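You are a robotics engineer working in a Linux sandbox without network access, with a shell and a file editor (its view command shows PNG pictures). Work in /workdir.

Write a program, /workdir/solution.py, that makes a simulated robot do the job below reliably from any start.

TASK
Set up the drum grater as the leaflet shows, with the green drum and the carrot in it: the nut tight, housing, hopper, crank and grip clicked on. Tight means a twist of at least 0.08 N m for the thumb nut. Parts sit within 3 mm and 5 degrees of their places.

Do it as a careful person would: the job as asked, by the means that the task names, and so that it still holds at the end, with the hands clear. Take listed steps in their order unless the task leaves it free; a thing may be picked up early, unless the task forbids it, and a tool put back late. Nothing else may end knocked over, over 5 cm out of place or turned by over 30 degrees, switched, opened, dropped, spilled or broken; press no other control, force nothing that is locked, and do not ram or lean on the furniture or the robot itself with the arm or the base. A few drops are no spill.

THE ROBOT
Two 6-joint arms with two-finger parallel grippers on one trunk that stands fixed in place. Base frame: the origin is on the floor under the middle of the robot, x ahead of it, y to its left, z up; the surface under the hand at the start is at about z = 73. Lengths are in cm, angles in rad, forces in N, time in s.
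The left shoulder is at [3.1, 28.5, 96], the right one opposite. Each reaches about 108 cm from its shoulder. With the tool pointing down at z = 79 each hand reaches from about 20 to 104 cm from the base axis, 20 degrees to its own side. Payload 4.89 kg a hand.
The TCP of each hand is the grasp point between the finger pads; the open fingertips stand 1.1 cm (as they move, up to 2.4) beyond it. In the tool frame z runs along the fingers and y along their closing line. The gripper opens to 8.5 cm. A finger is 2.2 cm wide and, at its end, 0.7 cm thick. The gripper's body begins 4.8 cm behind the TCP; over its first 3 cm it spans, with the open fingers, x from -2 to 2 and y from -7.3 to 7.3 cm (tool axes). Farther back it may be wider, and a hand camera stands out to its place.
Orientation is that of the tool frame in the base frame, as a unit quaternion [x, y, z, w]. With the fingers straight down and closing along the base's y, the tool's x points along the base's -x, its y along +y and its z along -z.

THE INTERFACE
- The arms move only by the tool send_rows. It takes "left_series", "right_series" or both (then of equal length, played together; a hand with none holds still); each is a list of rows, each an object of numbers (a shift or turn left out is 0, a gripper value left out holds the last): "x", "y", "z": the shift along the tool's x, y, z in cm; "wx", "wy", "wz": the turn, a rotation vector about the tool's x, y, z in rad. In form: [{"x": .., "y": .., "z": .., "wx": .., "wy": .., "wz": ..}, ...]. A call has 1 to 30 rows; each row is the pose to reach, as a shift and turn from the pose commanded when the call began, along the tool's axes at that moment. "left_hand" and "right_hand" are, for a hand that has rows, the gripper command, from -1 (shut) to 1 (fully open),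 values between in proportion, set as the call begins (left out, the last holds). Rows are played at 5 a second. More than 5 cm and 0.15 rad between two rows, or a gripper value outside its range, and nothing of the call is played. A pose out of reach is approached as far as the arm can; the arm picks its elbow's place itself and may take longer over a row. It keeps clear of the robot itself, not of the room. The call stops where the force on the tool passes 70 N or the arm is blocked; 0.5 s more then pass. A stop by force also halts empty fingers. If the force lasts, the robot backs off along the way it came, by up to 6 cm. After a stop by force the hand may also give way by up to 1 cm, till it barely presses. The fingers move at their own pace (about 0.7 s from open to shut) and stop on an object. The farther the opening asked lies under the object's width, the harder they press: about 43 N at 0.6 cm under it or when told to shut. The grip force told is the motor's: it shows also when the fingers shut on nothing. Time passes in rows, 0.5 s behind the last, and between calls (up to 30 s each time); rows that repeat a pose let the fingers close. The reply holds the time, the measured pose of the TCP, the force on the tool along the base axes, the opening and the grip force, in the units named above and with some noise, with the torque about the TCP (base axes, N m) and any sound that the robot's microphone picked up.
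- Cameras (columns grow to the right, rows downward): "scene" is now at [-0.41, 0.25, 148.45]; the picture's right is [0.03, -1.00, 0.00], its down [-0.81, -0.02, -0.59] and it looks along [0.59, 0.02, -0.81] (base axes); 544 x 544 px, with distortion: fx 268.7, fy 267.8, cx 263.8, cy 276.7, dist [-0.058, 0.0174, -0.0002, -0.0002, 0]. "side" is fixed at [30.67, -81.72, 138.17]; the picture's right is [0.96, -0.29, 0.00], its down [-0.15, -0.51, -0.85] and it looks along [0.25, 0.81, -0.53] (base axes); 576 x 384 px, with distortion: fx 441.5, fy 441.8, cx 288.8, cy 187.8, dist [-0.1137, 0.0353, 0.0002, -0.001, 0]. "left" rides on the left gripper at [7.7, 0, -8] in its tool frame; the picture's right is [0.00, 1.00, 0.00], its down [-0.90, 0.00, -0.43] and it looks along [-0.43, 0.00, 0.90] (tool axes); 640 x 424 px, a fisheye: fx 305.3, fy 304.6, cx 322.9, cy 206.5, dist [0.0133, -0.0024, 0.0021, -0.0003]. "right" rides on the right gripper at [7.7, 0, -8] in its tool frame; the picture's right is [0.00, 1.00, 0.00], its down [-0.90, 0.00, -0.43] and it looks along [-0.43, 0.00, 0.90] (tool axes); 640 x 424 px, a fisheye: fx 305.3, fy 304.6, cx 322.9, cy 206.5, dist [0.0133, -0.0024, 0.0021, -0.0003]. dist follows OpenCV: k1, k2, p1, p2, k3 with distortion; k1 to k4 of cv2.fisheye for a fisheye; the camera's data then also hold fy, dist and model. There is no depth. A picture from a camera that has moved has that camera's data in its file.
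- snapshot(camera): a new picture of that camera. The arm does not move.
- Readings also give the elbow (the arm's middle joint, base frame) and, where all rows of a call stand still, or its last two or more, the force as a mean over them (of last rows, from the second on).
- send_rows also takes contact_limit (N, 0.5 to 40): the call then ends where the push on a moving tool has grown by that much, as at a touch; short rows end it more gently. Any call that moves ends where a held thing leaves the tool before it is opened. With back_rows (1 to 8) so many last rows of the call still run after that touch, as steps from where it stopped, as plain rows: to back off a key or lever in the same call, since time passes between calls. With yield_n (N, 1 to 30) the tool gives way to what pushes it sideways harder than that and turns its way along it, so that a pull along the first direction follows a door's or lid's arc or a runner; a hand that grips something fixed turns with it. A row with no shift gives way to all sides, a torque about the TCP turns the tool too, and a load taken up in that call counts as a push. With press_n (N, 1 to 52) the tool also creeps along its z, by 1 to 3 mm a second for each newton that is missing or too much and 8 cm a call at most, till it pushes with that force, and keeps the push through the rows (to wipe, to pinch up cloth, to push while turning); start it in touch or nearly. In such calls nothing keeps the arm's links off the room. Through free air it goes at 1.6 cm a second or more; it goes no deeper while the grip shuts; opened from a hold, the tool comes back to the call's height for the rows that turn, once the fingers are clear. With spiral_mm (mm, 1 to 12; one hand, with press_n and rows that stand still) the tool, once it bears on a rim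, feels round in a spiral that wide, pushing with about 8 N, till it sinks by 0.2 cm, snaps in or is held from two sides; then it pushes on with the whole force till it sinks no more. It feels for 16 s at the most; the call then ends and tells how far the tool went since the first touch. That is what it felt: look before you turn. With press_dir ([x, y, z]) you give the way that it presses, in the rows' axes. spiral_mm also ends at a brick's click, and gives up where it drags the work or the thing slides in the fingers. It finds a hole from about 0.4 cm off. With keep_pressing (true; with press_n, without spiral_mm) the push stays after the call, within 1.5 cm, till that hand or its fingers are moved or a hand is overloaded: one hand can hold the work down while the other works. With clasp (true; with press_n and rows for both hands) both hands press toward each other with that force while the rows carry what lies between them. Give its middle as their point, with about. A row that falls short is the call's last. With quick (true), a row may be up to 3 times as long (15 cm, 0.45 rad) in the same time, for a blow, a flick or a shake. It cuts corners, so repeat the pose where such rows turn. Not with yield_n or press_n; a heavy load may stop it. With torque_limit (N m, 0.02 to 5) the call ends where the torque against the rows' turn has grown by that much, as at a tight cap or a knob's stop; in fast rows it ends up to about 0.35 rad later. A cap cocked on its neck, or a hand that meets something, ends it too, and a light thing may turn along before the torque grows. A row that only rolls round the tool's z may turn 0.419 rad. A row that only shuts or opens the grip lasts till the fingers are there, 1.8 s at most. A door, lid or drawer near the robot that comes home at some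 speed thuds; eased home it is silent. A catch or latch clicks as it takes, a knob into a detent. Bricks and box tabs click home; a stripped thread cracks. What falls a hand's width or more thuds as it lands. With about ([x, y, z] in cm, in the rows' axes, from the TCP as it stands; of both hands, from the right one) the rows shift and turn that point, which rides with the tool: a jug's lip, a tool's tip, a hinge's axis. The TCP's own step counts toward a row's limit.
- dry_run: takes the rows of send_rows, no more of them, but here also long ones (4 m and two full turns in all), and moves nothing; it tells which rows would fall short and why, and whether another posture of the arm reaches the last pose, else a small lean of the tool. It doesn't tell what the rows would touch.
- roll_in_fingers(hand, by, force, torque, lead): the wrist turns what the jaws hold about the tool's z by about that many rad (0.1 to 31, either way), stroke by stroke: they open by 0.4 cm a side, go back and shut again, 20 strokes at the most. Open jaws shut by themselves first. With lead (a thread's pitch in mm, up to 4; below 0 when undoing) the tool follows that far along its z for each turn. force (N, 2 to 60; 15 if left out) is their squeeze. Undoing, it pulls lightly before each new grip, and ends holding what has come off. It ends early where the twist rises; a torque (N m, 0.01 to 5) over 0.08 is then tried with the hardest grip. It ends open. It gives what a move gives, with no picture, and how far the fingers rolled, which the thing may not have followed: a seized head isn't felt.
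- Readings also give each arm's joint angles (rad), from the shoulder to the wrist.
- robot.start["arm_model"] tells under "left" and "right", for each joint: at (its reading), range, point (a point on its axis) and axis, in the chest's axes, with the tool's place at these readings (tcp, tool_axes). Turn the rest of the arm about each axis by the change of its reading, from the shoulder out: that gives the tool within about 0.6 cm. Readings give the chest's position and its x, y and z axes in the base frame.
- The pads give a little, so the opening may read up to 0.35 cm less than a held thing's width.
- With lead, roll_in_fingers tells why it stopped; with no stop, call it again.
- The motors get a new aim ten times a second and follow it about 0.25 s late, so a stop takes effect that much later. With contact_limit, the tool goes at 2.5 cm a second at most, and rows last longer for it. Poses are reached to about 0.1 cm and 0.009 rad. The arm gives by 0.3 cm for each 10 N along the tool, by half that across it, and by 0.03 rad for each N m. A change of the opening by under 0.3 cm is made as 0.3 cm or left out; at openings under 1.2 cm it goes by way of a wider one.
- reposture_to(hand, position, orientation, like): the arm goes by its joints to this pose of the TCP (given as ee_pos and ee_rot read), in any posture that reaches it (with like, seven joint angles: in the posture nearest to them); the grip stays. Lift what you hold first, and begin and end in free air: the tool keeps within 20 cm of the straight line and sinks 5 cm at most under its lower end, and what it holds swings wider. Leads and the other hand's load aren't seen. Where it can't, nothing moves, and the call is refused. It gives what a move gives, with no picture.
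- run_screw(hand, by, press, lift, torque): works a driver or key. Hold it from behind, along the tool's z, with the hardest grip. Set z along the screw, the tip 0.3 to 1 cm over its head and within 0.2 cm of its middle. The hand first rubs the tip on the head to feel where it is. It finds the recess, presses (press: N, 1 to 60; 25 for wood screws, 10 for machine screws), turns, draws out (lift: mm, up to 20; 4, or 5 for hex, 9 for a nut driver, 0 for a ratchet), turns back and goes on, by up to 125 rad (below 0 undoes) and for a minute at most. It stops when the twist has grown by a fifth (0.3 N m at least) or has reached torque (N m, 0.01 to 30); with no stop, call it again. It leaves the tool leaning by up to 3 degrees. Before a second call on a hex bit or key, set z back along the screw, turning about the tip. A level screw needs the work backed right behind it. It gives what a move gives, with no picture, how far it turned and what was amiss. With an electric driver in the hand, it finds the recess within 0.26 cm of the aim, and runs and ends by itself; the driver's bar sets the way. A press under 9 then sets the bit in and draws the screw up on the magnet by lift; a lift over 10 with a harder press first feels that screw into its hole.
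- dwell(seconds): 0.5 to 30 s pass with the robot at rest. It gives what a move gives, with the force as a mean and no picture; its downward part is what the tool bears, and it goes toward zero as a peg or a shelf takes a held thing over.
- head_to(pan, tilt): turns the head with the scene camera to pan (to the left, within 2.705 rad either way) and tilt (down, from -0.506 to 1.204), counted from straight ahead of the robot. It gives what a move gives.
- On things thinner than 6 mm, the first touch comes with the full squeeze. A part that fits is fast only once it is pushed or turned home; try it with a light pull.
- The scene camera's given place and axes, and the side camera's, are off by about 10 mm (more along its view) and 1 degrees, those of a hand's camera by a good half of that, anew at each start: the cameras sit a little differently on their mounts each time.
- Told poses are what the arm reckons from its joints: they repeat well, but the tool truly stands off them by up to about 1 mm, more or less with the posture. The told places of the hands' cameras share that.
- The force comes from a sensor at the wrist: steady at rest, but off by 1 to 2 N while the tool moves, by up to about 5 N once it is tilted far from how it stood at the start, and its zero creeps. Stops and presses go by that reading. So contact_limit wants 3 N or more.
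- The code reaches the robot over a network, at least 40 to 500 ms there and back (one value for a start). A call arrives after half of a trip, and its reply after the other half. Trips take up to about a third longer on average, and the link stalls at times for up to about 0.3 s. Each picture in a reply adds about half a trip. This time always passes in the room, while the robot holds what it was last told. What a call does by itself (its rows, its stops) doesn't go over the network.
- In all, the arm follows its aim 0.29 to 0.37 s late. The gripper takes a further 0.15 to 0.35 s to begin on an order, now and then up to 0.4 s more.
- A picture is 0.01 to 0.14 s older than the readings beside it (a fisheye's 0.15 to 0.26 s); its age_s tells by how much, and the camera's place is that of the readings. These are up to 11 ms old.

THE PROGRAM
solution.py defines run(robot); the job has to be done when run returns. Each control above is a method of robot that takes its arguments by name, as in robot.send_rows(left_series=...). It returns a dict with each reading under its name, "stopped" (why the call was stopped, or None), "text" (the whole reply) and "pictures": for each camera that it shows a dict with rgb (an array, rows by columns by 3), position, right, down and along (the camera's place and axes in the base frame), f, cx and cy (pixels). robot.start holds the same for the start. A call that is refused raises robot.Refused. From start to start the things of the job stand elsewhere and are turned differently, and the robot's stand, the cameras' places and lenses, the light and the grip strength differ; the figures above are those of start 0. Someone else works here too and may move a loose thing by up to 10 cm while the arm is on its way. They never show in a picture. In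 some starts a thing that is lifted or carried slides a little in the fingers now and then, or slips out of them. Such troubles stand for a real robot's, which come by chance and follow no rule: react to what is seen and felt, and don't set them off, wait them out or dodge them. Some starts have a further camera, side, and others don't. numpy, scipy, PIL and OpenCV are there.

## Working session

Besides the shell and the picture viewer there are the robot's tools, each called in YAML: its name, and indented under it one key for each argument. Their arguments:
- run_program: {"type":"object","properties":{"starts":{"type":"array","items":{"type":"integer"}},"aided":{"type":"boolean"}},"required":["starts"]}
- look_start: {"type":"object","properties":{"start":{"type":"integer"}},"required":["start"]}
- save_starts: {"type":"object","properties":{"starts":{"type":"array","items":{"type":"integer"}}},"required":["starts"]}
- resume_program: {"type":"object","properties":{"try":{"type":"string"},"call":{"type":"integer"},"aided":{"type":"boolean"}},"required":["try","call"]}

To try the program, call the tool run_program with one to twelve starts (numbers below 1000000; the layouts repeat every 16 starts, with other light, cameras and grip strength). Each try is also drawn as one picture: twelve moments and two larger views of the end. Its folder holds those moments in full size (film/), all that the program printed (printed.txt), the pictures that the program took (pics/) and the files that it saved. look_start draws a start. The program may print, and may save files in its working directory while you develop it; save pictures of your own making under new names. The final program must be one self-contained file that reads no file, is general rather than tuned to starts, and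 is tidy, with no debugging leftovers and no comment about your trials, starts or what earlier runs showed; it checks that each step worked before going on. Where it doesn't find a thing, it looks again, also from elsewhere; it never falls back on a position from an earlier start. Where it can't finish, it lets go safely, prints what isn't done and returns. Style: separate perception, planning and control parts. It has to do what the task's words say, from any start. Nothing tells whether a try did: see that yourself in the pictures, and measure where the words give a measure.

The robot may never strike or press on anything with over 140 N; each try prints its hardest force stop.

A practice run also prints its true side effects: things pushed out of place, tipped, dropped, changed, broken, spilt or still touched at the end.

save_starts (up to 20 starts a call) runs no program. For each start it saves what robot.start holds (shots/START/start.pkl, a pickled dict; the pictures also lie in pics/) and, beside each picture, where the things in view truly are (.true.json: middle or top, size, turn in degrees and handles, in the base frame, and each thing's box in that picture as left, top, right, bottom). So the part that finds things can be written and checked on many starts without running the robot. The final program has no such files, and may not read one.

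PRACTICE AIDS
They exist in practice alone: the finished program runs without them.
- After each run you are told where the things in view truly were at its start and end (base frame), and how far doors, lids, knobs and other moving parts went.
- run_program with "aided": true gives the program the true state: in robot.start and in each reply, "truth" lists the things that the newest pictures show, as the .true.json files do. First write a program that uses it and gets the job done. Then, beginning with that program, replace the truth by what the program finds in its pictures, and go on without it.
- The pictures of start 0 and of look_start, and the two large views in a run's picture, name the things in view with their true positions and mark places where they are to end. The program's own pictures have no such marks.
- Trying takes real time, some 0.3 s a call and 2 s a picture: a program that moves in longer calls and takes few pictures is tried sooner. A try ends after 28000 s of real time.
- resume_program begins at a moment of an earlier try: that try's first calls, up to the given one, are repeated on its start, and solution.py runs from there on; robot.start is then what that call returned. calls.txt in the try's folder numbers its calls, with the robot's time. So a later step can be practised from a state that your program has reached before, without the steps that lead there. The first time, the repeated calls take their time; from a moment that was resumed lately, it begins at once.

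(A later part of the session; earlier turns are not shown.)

```bash
cd /workdir; grep -v "pic \(right\|left\)" runs/010_start3/log.txt | awk '/^  #/{ if ($0 ~ /heard|TOUCH|stopped/) print substr($0,1,200); next} {print substr($0,1,170)}'
```

```text
== bush after call 117
 examine bush im0 q 0.740 moved [ 0.006 -0.092  0.048] [-0.7  0.3  0. ] at [20.21 -9.24 -0.  ]
 confirm bush im2 q 0.750 moved [-0.003  0.012 -0.014] [ 0. -0. -0.] at [20.21 -9.23 -0.01]
 held bush im3 q 0.570 moved [-0.037 -0.011 -0.056] [-0.   0.5  0. ] at [20.17 -9.29  3.99]
 held bush im4 q 0.720 moved [ 0.001  0.011 -0.095] [-0.   0.   0.2] at [12.13 -0.14 11.99]
 fitted housing im5 q 0.770 moved [ 0.048 -0.02  -0.051] [0.1 0.1 0.1] at [-0.4  -0.01 12.14]
 fitted drum im6 q 0.450 moved [ 0.08  -0.043 -0.088] [ 0.1 -0.1 -0. ] at [-5.6  -0.01 12.04]
 held bush im7 q 0.710 moved [-0.006 -0.012  0.017] [0.  0.1 0.1] at [ 9.2  -0.08 11.98]
 fitted housing im8 q 0.790 moved [ 0.027 -0.012  0.013] [0.1 0.1 0.1] at [-0.38 -0.03 12.15]
 fitted drum im9 q 0.470 moved [ 0.023 -0.018  0.031] [-0.1  0.1  0.1] at [-5.58 -0.04 12.08]
bush entry False 3.105
  #136 t289  r24 contact_limit=5 F [-4.1 -1.6  2. ] M [ 0.14 -0.17 -0.22] gap 3.080 P [ 6.99 -0.03 12.18] LF [-0.4  0.6  0.8] [-0.05 -0.06  0.03] stopped in row 22 (right hand): TOUCH 
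bush in True 0.333
   bear 0 push -0.800 -0.100 short 0.383 drum [-5.573 -0.035 12.104] 
 fitted bush im10 q 0.700 moved [ 0.247 -0.017 -0.036] [0.  3.6 0.6] at [ 3.91 -0.04 12.09]
bush inspected 0.699 [-0.043  0.032  0.653] [-0.614  3.554  0.   ]
== crank after call 144
 examine crank im12 q 0.650 moved [ 0.002 -0.061 -0.021] [ 1.6  0.7 -0.1] at [23.01 -4.43  0.77]
 confirm crank im14 q 0.810 moved [-0.012  0.015 -0.023] [-0.  0. -0.] at [23.   -4.41  0.74]
 held crank im15 q 0.710 moved [-0.009 -0.029 -0.051] [-0.2  0.2  0.1] at [22.98 -4.44  4.75]
 held crank im16 q 0.500 moved [0.055 0.022 0.053] [ 0.  -0.  -0.2] at [12.24 -0.08 12.02]
 fitted housing im17 q 0.690 moved [ 0.01   0.036 -0.02 ] [ 0. -0. -0.] at [-0.36  0.01 12.13]
 fitted drum im18 q 0.000 moved [0.029 0.053 0.027] [ 0.   0.1 -0. ] at [-5.56  0.03 12.12]
 held crank im19 q 0.490 moved [ 0.005 -0.018  0.002] [-0.  -0.6  0.1] at [ 9.25 -0.12 12.12]
 fitted housing im20 q 0.450 moved [ 0.016  0.008 -0.02 ] [-0.  -0.1 -0. ] at [-0.35  0.02 12.11]
 fitted drum im21 q 0.000 moved [ 0.018  0.023 -0.012] [ 0.  -0.1 -0. ] at [-5.55  0.05 12.11]
  #162 t338  r13 contact_limit=5 F [-2.5 -1.1  1.5] M [ 0.18 -0.36 -0.09] gap 1.200 P [ 9.33 -0.02  9.26] LF [-0.9  0.3  1. ] [ 0.02 -0.05  0.04] stopped in row 11 (right hand): TOUCH 
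crank entry True 1.893
  #163 t343  r3 press_n=8 press_dir=[-0.26  0.01  0.97] spiral_mm=4 F [-0.7 -1.5  1.2] M [ 0.15 -0.32 -0.11] gap 1.200 P [ 7.3  -0.    9.45] LF [-0.3  0.1  0.2] [0.03 0.1  0.03] stopped in row 3 (righ
      ['the right tool went since the first touch: [-0.01, 1.86, 0.19]', 'stopped in row 3 (right hand): it sank and bears again, or is held from two sides; the commanded
crank spiral 0.131
  #164 t344  r4 contact_limit=5 F [-0.5 -2.1  1.3] M [ 0.19 -0.29 -0.18] gap 1.200 P [7.22 0.01 9.43] LF [-0.2  0.3  0. ] [-0.01  0.07  0.04] stopped in row 4 (right hand): TOUCH 
crank in True 0.157
   bear 6 push 5.500 2.300 short 0.122 drum [-5.913  0.126 12.234] 
   bear 9 push 8.200 5.000 short 0.062 drum [-5.856  0.115 12.302] 
   bear 12 push 11.100 6.200 short 0.012 drum [-5.816  0.124 12.322] 
   bear 15 push 14.900 8.100 short -0.075 drum [-5.726  0.104 12.302] 
   bear 18 push 18.600 11.700 short -0.129 drum [-5.676  0.114 12.312] 
   bear 21 push 18.900 15.600 short -0.143 drum [-5.657  0.125 12.312] 
   bear 24 push 20.200 17.200 short -0.375 drum [-5.577  0.174 12.332] 
   bear 27 push 23.400 21.200 short -0.494 drum [-5.56   0.165 12.311] 
   bear 30 push 26.400 24.400 short -0.593 drum [-5.511  0.145 12.29 ] 
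   bear 33 push 29.800 26.500 short -0.789 drum [-5.422  0.166 12.27 ] 
  #176 t363  l4  F [-23.8  -1.1   8.7] M [0.02 0.11 0.  ] gap 5.640 P    {'heard': 'pop'}
   bear 36 push 32.900 23.800 short -1.094 drum [-5.18   0.195 12.49 ] pop
   bear 36 push 36.400 27.100 short -1.191 drum [-5.092  0.157 12.439] pop
   bear 5 push 10.400 13.100 short -1.174 drum [-5.03   0.166 12.4  ] pop
   bear 0 push 3.900 7.400 short -1.124 drum [-5.047  0.167 12.372] pop
   bear -3 push 4.600 4.700 short -0.736 drum [-5.112  0.128 12.394] pop
   bear -5 push -0.300 1.000 short -0.706 drum [-5.117  0.137 12.356] pop
   bear -5 push -1.300 -1.000 short -0.467 drum [-5.196  0.125 12.297] pop
   bear 0 push -1.200 -0.400 short -0.456 drum [-5.207  0.126 12.296] pop
   bear 0 push -1.000 -0.500 short -0.456 drum [-5.207  0.126 12.296] pop
 fitted crank im22 q 0.270 moved [0.083 0.016 0.039] [ 0.  -2.9 -3.1] at [ 4.87  0.07 12.38]
crank inspected 0.267 [-0.12   0.002 -0.527] [ 3.209 -1.039  0.198]
== nut after call 190
 examine nut im24 q 0.780 moved [-0.02  -0.008  0.05 ] [ 0.2 -0.5 -0. ] at [11.12 -2.73 -0.01]
 confirm nut im26 q 0.800 moved [-0.009 -0.     0.01 ] [ 0. -0. -0.] at [11.11 -2.73  0.  ]
 held nut im27 q 0.780 moved [0.    0.018 0.028] [ 0.2 -0.2 -0. ] at [11.12 -2.75  3.99]
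 held nut im28 q 0.780 moved [-0.006 -0.045 -0.067] [-0.  -0.4  0.5] at [12.59  0.   12.17]
 fitted housing im29 q 0.800 moved [0.001 0.003 0.079] [-0.  -0.  -0.1] at [-0.34  0.02 12.19]
 fitted drum im30 q 0.230 moved [-0.327 -0.039 -0.076] [ 0.1 -0.1 -0.1] at [-5.54  0.1  12.17]
 held nut im31 q 0.780 moved [ 0.037  0.003 -0.04 ] [-0.  -0.2  0. ] at [ 9.28 -0.06 12.08]
 fitted housing im32 q 0.770 moved [ 0.002 -0.001  0.026] [-0.1 -0.1 -0. ] at [-0.34  0.02 12.22]
 fitted drum im33 q 0.000 moved [0.008 0.044 0.034] [ 0.  -0.1 -0. ] at [-5.54  0.15 12.19]
  #208 t428  r18 contact_limit=4 F [-1.9 -3.4  0.8] M [ 0.14 -0.27 -0.28] gap 2.760 P [ 9.64  0.01 12.29] LF [-0.3  0.4  0.4] [0.06 0.01 0.03] stopped in row 15 (right hand): TOUCH 
short 0.740 roll -1.881
  stroke 0 short 0.713 push 5.820 twist 0.031 0.043 roll 0.641
  stroke 1 short 0.175 push -0.477 twist 0.041 0.010 roll 0.634
  stroke 2 short 0.192 push 2.289 twist 0.010 0.011 roll 0.634
  stroke 3 short 0.083 push -0.601 twist 0.020 -0.020 roll 0.620
  stroke 4 short 0.023 push 0.005 twist 0.010 0.014 roll 0.637
  stroke 5 short -0.073 push -0.399 twist 0.020 0.046 roll 0.625
  stroke 6 short -0.141 push -0.391 twist 0.039 0.012 roll 0.656
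  stroke 7 short -0.154 push -0.803 twist -0.001 0.029 roll 0.663
  stroke 8 short -0.232 push -0.705 twist -0.000 -0.020 roll 0.637
  stroke 9 short -0.240 push -0.292 twist 0.023 -0.074 roll 0.644
  stroke 10 short -0.338 push -0.703 twist 0.041 0.038 roll 0.641
  #280 t564  r12 torque_limit=0.15 F [-1.5 -2.   2.7] M [ 0.13 -0.17 -0.38] gap 2.800 P [ 8.48  0.1  12.28] LF [-1.  -0.5 -0.8] [ 0.09 -0.1   0.09] stopped in row 7 (right hand): the torque grew by th
  stroke 11 short -0.390 push 1.099 twist -0.011 -0.040 roll -0.539
  more twist 0.009 0.034 roll -0.497
  more twist -0.001 0.001 roll -0.445
  more twist 0.029 -0.004 roll -0.396
  more twist 0.010 -0.061 roll -0.354
  more twist 0.059 -0.007 roll -0.319
  more twist 0.018 -0.060 roll -0.276
  more twist 0.041 -0.034 roll -0.230
  more twist 0.040 -0.044 roll -0.187
 fitted nut im34 q 0.560 moved [ 0.328  0.108 -0.002] [-0.   0.8  0.3] at [ 6.15  0.07 12.09]
nut inspected 0.556 [-0.    -0.02  -0.065] [-1.948 -2.81  -0.   ]
== grip after call 295
 examine grip im36 q 0.730 moved [ 0.015 -0.073  0.063] [ 0.1  0.1 -0.4] at [ 17.42 -19.91   1.02]
 confirm grip im38 q 0.650 moved [-0.     0.029 -0.032] [-0.6 -0.3  0.2] at [ 17.42 -19.88   1.01]
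 held grip im39 q 0.900 moved [-0.036  0.002 -0.032] [ 0.1  0.  -0.2] at [ 17.4  -19.88   4.99]
 held grip im40 q 0.760 moved [-0.048 -0.063 -0.009] [-0.  -0.   0.3] at [12.74 -0.48  6.04]
 fitted housing im41 q 0.000 moved [0. 0. 0.] [0. 0. 0.] at [-0.34  0.02 12.22]
 fitted drum im42 q 0.000 moved [ 0.051 -0.112  0.124] [-0.  -0.2 -0.2] at [-5.54  0.06 12.21]
 fitted crank im43 q 0.370 moved [0.001 0.004 0.002] [-0.1 -0.  -0. ] at [ 4.87  0.08 12.38]
 held grip im44 q 0.880 moved [-0.044  0.004 -0.001] [-0. -0. -0.] at [ 9.73 -0.18  6.06]
 fitted housing im45 q 0.000 moved [-0.089  0.027  0.037] [0. 0. 0.] at [-0.43  0.04 12.26]
 fitted drum im46 q 0.000 moved [-0.079  0.028  0.047] [0. 0. 0.] at [-5.63  0.08 12.25]
 fitted crank im47 q 0.330 moved [-0.004  0.018 -0.005] [-0.2  0.1 -0. ] at [ 4.87  0.11 12.38]
  #313 t625  r12 contact_limit=5 F [ 0.5 -0.1  0.2] M [ 0.05 -0.01  0.02] gap 2.280 P [10.23 -0.23  7.81] LF [-0.   0.2 -0.9] [-0.    0.04 -0.01] stopped in row 12 (right hand): TOUCH 
grip entry True 1.481
  #314 t636  r3 press_n=8 press_dir=[ 0.87 -0.    0.5 ] spiral_mm=4 F [ 4.5 -0.3  0.3] M [ 0.05 -0.01  0.03] gap 2.280 P [8.47 0.   7.38] LF [-2.1 -0.   1. ] [0.03 0.05 0.01] stopped in row 3 (right h
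      ['the right tool went since the first touch: [0.19, 0.91, -0.32]', 'stopped in row 3 (right hand): it sank and bears again, or is held from two sides; the commanded
grip spiral -0.266
grip in False -0.256
   bear 6 push 3.800 2.300 short -0.266 drum [-5.913  0.153 12.442] 
   bear 9 push 6.300 2.800 short -0.312 drum [-5.933  0.153 12.472] 
   bear 12 push 7.900 3.400 short -0.366 drum [-5.886  0.124 12.492] 
   bear 15 push 7.700 5.300 short -0.476 drum [-5.843  0.113 12.452] 
   bear 18 push 9.200 4.800 short -0.665 drum [-5.814  0.124 12.472] 
   bear 21 push 12.100 7.100 short -0.811 drum [-5.765  0.153 12.502] 
   bear 24 push 13.800 7.200 short -0.885 drum [-5.744  0.165 12.492] 
   bear 27 push 18.600 10.500 short -1.040 drum [-5.678  0.194 12.522] 
  #325 t653  l4  F [-10.3   1.3   2.4] M [0.12 0.29 0.16] gap 5.640 P    {'heard': 'snap'}
   bear 30 push 20.500 10.100 short -1.144 drum [-5.648  0.205 12.552] snap
   bear 30 push 24.900 13.700 short -1.164 drum [-5.608  0.215 12.612] snap
   bear 5 push 16.400 8.600 short -1.138 drum [-5.635  0.235 12.582] snap
   bear 0 push 9.400 5.200 short -1.052 drum [-5.662  0.224 12.522] snap
   bear -3 push 5.600 2.600 short -0.945 drum [-5.721  0.124 12.502] snap
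   bear -5 push 5.400 2.800 short -0.808 drum [-5.771  0.154 12.502] snap
   bear -5 push 4.600 2.100 short -0.614 drum [-5.852  0.174 12.482] snap
   bear 0 push 4.500 2.200 short -0.499 drum [-5.891  0.163 12.472] snap
   bear 0 push 4.500 2.600 short -0.490 drum [-5.901  0.163 12.472] snap
 fitted grip im49 q 0.790 moved [ 0.177 -0.003  0.162] [0.1 2.6 1.6] at [5.41 0.09 5.64]
grip inspected 0.793 [ 0.346  0.012 -0.309] [-2.3  1.1 -0. ]
== hopper after call 339
 examine hopper im51 q 0.750 moved [0.013 0.144 0.025] [-0.5  1.4  2.6] at [12.98 14.62 -0.29]
 confirm hopper im53 q 0.770 moved [-0.007  0.004 -0.023] [ 0. -0. -0.] at [12.97 14.63 -0.31]
 held hopper im54 q 0.780 moved [-0.064  0.014 -0.009] [-0.4  0.3  0.1] at [12.89 14.61  3.66]
 held hopper im55 q 0.740 moved [-0.018 -0.009 -0.025] [-0.1 -0.1  0.3] at [-0.56  0.09 25.46]
 fitted housing im56 q 0.670 moved [-0.075  0.076  0.061] [-0.  -0.1  0.1] at [-0.5   0.12 12.32]
 held hopper im57 q 0.810 moved [-0.003 -0.    -0.016] [-0.   0.   0.1] at [-0.61  0.15 22.51]
 fitted housing im58 q 0.670 moved [-0.017 -0.015  0.007] [-0.   0.   0.2] at [-0.52  0.1  12.32]
hopper entry False 0.376
  #361 t721  r6 contact_limit=5 F [-0.8 -0.5  3.5] M [ 0.02 -0.11 -0.07] gap 5.800 P [-0.45 -0.33 23.64]  stopped in row 5 (right hand): TOUCH 
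hopper in True 0.196
   bear 6 push 2.700 -0.700 short 0.195 drum [-5.91   0.153 12.432] 
   bear 9 push 6.300 -0.800 short 0.176 drum [-5.91   0.153 12.432] 
   bear 12 push 8.700 -1.100 short 0.167 drum [-5.91   0.153 12.432] 
   bear 15 push 12.200 -1.000 short 0.148 drum [-5.91   0.153 12.432] 
   bear 18 push 13.900 -0.900 short 0.137 drum [-5.91   0.153 12.432] 
   bear 21 push 17.800 -1.200 short 0.128 drum [-5.91   0.153 12.432] 
  #369 t733  r4  F [ 0.  -1.1 20.3] M [ 0.   -0.23 -0.06] gap 5.800 P    {'heard': 'snap, snap'}
   bear 24 push 18.100 -1.000 short -0.042 drum [-5.91   0.153 12.432] snap, snap
   bear 24 push 19.900 -1.000 short -0.042 drum [-5.91   0.153 12.432] snap, snap
   bear 5 push 14.400 -0.900 short -0.042 drum [-5.91   0.153 12.432] snap, snap
   bear 0 push 6.100 -0.900 short -0.042 drum [-5.91   0.153 12.432] snap, snap
   bear -3 push 2.600 -0.900 short -0.042 drum [-5.91   0.153 12.432] snap, snap
   bear -5 push -3.100 -0.600 short -0.043 drum [-5.91   0.153 12.432] snap, snap
   bear -5 push -6.000 -0.900 short -0.035 drum [-5.91   0.153 12.432] snap, snap
   bear 0 push -2.200 -1.000 short -0.036 drum [-5.91   0.153 12.432] snap, snap
   bear 0 push -0.500 -0.800 short -0.036 drum [-5.91   0.153 12.432] snap, snap
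 fitted hopper im59 q 0.880 moved [ 0.015 -0.008  0.005] [ 0.2 -0.2  0.1] at [-0.51  0.02 19.33]
hopper inspected 0.882 [ 0.017 -0.08  -0.03 ] [0.02  0.019 0.48 ]
== carrot after call 383
 examine carrot im61 q 0.650 moved [-0.003 -0.021  0.065] [-0.2 -0.1 -0. ] at [-17.19   0.01   0.07]
 confirm carrot im63 q 0.680 moved [0.    0.006 0.008] [0. 0. 0.] at [-17.19   0.02   0.08]
 held carrot im64 q 0.580 moved [-0.009  0.069  0.027] [0.3 0.2 0. ] at [-17.24   0.08   4.07]
 held carrot im65 q 0.740 moved [-0.031 -0.007 -0.027] [-0.2  0.3  0. ] at [-0.45  0.1  27.96]
 fitted housing im66 q 0.580 moved [ 0.029 -0.019 -0.012] [-0.  -0.   0.1] at [-0.49  0.08 12.31]
 held carrot im67 q 0.710 moved [ 0.003 -0.01   0.007] [-0.3  0.2 -0. ] at [-0.53  0.16 24.97]
 fitted housing im68 q 0.600 moved [ 0.014 -0.024 -0.017] [-0.   0.   0.2] at [-0.48  0.06 12.29]
carrot entry False 1.923
 fitted carrot im69 q 0.010 moved [ 0.035 -0.052 -0.071] [0.3 0.1 0. ] at [-0.47  0.02 22.15]
carrot inspected 0.010 [ 0.014 -0.049  7.252] [0.204 0.05  0.   ]
== pusher after call 409
 examine pusher im71 q 0.740 moved [-0.023  0.029 -0.078] [-0.7  0.1 -0.1] at [-5.33  9.49  0.12]
 confirm pusher im73 q 0.570 moved [-0.001 -0.005  0.006] [-0.  -0.   0.1] at [-5.33  9.48  0.12]
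 held pusher im74 q 0.750 moved [0.011 0.021 0.028] [0.2 0.4 0. ] at [-5.35  9.51  4.15]
 held pusher im75 q 0.730 moved [-0.054 -0.06  -0.005] [ 0.   0.2 -0.1] at [-0.51 -0.03 27.86]
 fitted housing im76 q 0.780 moved [-0.007  0.016  0.003] [-0. -0.  0.] at [-0.48  0.07 12.3 ]
 held pusher im77 q 0.760 moved [-0.012 -0.02   0.021] [-0.1 -0.  -0. ] at [-0.43  0.02 24.96]
 fitted housing im78 q 0.770 moved [ 0.001 -0.023  0.   ] [0. 0. 0.] at [-0.48  0.05 12.3 ]
pusher entry False 3.672
  #428 t865  r28 contact_limit=5 F [0.6 0.3 1.2] M [-0.08  0.09 -0.04] gap 3.210 P [-0.46  0.63 25.41]  stopped in row 28 (right hand): TOUCH 
pusher in True -0.057
   bear 0 push 1.200 -0.100 short -0.057 drum [-5.91   0.153 12.432] 
 fitted pusher im79 q 0.690 moved [ 0.044  0.101 -0.054] [-0.6  0.  -0. ] at [-0.47  0.1  18.37]
pusher inspected 0.690 [ 0.022  0.044 -0.11 ] [-0.738 -0.107  0.222]
== end after call 436
```

View /workdir/runs/010_start3/film.png

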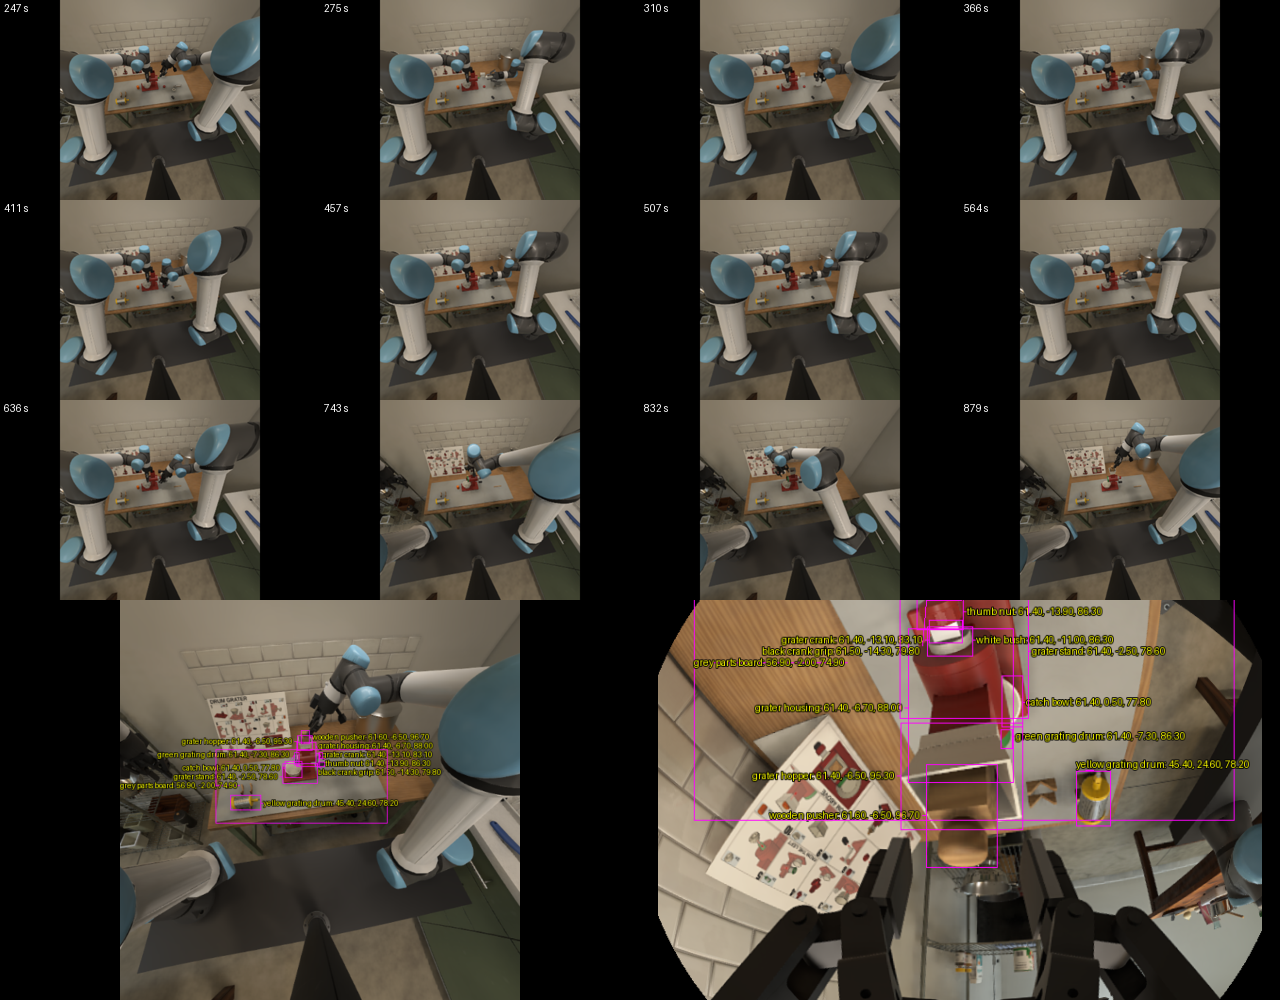

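```bash
cd /workdir
awk '/^  #1(6[0-9]|7[0-9]|8[0-9]) /' runs/010_start3/log.txt | cut -c1-190; awk '/^  #(27[6-9]|28[0-9]) /' runs/010_start3/log.txt | cut -c1-190
```

```text
  #160 t333  r3  F [-1.8 -1.2  1.5] M [ 0.17 -0.33 -0.12] gap 1.200 P    
  #161 t335  l3  F [0.  0.1 0.7] M [0.02 0.02 0.02] gap 5.640 P    
  #162 t338  r13 contact_limit=5 F [-2.5 -1.1  1.5] M [ 0.18 -0.36 -0.09] gap 1.200 P [ 9.33 -0.02  9.26] LF [-0.9  0.3  1. ] [ 0.02 -0.05  0.04] stopped in row 11 (right hand): TOUCH 
  #163 t343  r3 press_n=8 press_dir=[-0.26  0.01  0.97] spiral_mm=4 F [-0.7 -1.5  1.2] M [ 0.15 -0.32 -0.11] gap 1.200 P [ 7.3  -0.    9.45] LF [-0.3  0.1  0.2] [0.03 0.1  0.03] stopped in r
  #164 t344  r4 contact_limit=5 F [-0.5 -2.1  1.3] M [ 0.19 -0.29 -0.18] gap 1.200 P [7.22 0.01 9.43] LF [-0.2  0.3  0. ] [-0.01  0.07  0.04] stopped in row 4 (right hand): TOUCH 
  #165 t346  r3  F [-1.5 -1.9  0.9] M [ 0.18 -0.26 -0.18] gap 1.200 P    
  #166 t347  l4  F [-2.3 -0.   1. ] M [0.02 0.16 0.04] gap 5.640 P    
  #167 t349  l4  F [-5.  -0.   1.4] M [-0.    0.22  0.01] gap 5.640 P    
  #168 t350  l4  F [-6.2 -0.6  2.6] M [ 0.03  0.16 -0.02] gap 5.640 P    
  #169 t352  l4  F [-8.1 -0.4  2.9] M [ 0.07  0.12 -0.05] gap 5.640 P    
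  #170 t354  l4  F [-11.7  -0.2   3.4] M [ 0.02  0.14 -0.05] gap 5.640 P    
  #171 t355  l4  F [-15.6  -0.4   4. ] M [ 0.02  0.1  -0.07] gap 5.640 P    
  #172 t357  l4  F [-17.2  -1.5   4.8] M [ 0.04  0.13 -0.1 ] gap 5.640 P    
  #173 t358  l4  F [-21.2   0.2   4.5] M [0.04 0.14 0.01] gap 5.640 P    
  #174 t360  l4  F [-24.4  -2.3   5.3] M [0.06 0.18 0.01] gap 5.640 P    
  #175 t362  l4  F [-26.5  -1.8   5.9] M [-0.02  0.17  0.04] gap 5.640 P    
  #176 t363  l4  F [-23.8  -1.1   8.7] M [0.02 0.11 0.  ] gap 5.640 P    {'heard': 'pop'}
  #177 t365  l4  F [-27.1  -1.1   8.8] M [0.04 0.18 0.02] gap 5.640 P    
  #178 t366  l4  F [-13.1  -0.2   5.6] M [-0.01  0.23  0.05] gap 5.640 P    
  #179 t368  l4  F [-7.4 -0.3  4.7] M [0.05 0.19 0.03] gap 5.640 P    
  #180 t370  l4  F [-4.7  0.7  3.1] M [ 0.02 -0.    0.05] gap 5.640 P    
  #181 t371  l4  F [-1.   0.1  2.5] M [ 0.01 -0.21  0.05] gap 5.640 P    
  #182 t373  l4  F [ 1.  -0.5  2.2] M [ 0.03 -0.2  -0.01] gap 5.640 P    
  #183 t375  l4  F [ 0.4 -0.4  2.3] M [ 0.03 -0.21  0.01] gap 5.640 P    
  #184 t376  l4  F [ 0.5 -0.4  2.2] M [ 0.04 -0.18  0.01] gap 5.640 P    
  #185 t378  r3 right_hand=-0.39 F [-1.9 -1.7  1.5] M [ 0.18 -0.29 -0.17] gap 2.560 P [ 7.33 -0.02  9.44] LF [-0.4 -0.   2.4] [-0.03 -0.28  0.01]  
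  #186 t380  r5  F [-1.4 -1.6  1.4] M [ 0.17 -0.29 -0.16] gap 2.560 P    
  #187 t385  r21  F [-0.8 -0.8  1.3] M [ 0.08 -0.13 -0.08] gap 2.560 P    
  #188 pic right
  #189 t389  r14  F [-0.1 -0.3  0.3] M [ 0.08 -0.04 -0.  ] gap 2.560 P    
  #276 t557  r1 right_hand=0.04 F [-2.8 -2.1  1.6] M [ 0.16 -0.27 -0.21] gap 4.480 P [ 8.56  0.09 12.16] LF [ 0.1 -0.   1. ] [ 0.05 -0.06  0.04]  
  #277 t560  r8  F [-3. -2.  2.] M [ 0.12 -0.33 -0.24] gap 4.480 P    
  #278 t561  r1 right_hand=-1.0 F [-2.3 -1.9  1.5] M [ 0.12 -0.21 -0.24] gap 2.840 P [ 8.55  0.07 12.32] LF [-0.5 -0.   0.5] [ 0.05 -0.06  0.02]  
  #279 t562  l3  F [-0.6  0.6 -0.6] M [0.01 0.08 0.07] gap 5.640 P    
  #280 t564  r12 torque_limit=0.15 F [-1.5 -2.   2.7] M [ 0.13 -0.17 -0.38] gap 2.800 P [ 8.48  0.1  12.28] LF [-1.  -0.5 -0.8] [ 0.09 -0.1   0.09] stopped in row 7 (right hand): the torque 
  #281 t566  r3  F [-1.3 -2.1  2.2] M [ 0.13 -0.19 -0.41] gap 2.800 P    
  #282 t567  r3  F [-0.4 -2.2  1.5] M [ 0.15 -0.17 -0.37] gap 2.800 P    
  #283 t569  r3  F [-0.8 -1.1  1.9] M [ 0.14 -0.19 -0.28] gap 2.800 P    
  #284 t570  r3  F [-2.5 -1.7  2. ] M [ 0.17 -0.21 -0.22] gap 2.800 P    
  #285 t572  r3  F [-2.  -2.6  1.7] M [ 0.15 -0.2  -0.25] gap 2.800 P    
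  #286 t573  r3  F [-1.9 -2.1  1.6] M [ 0.2 -0.2 -0.4] gap 2.800 P    
  #287 t574  r3  F [-1.2 -1.9  1.3] M [ 0.16 -0.08 -0.28] gap 2.800 P    
  #288 t576  r3  F [-2.6 -2.2  2. ] M [ 0.18 -0.28 -0.2 ] gap 2.800 P    
  #289 t577  r3  F [-1.9 -2.6  1.6] M [ 0.18 -0.21 -0.24] gap 2.800 P    
```

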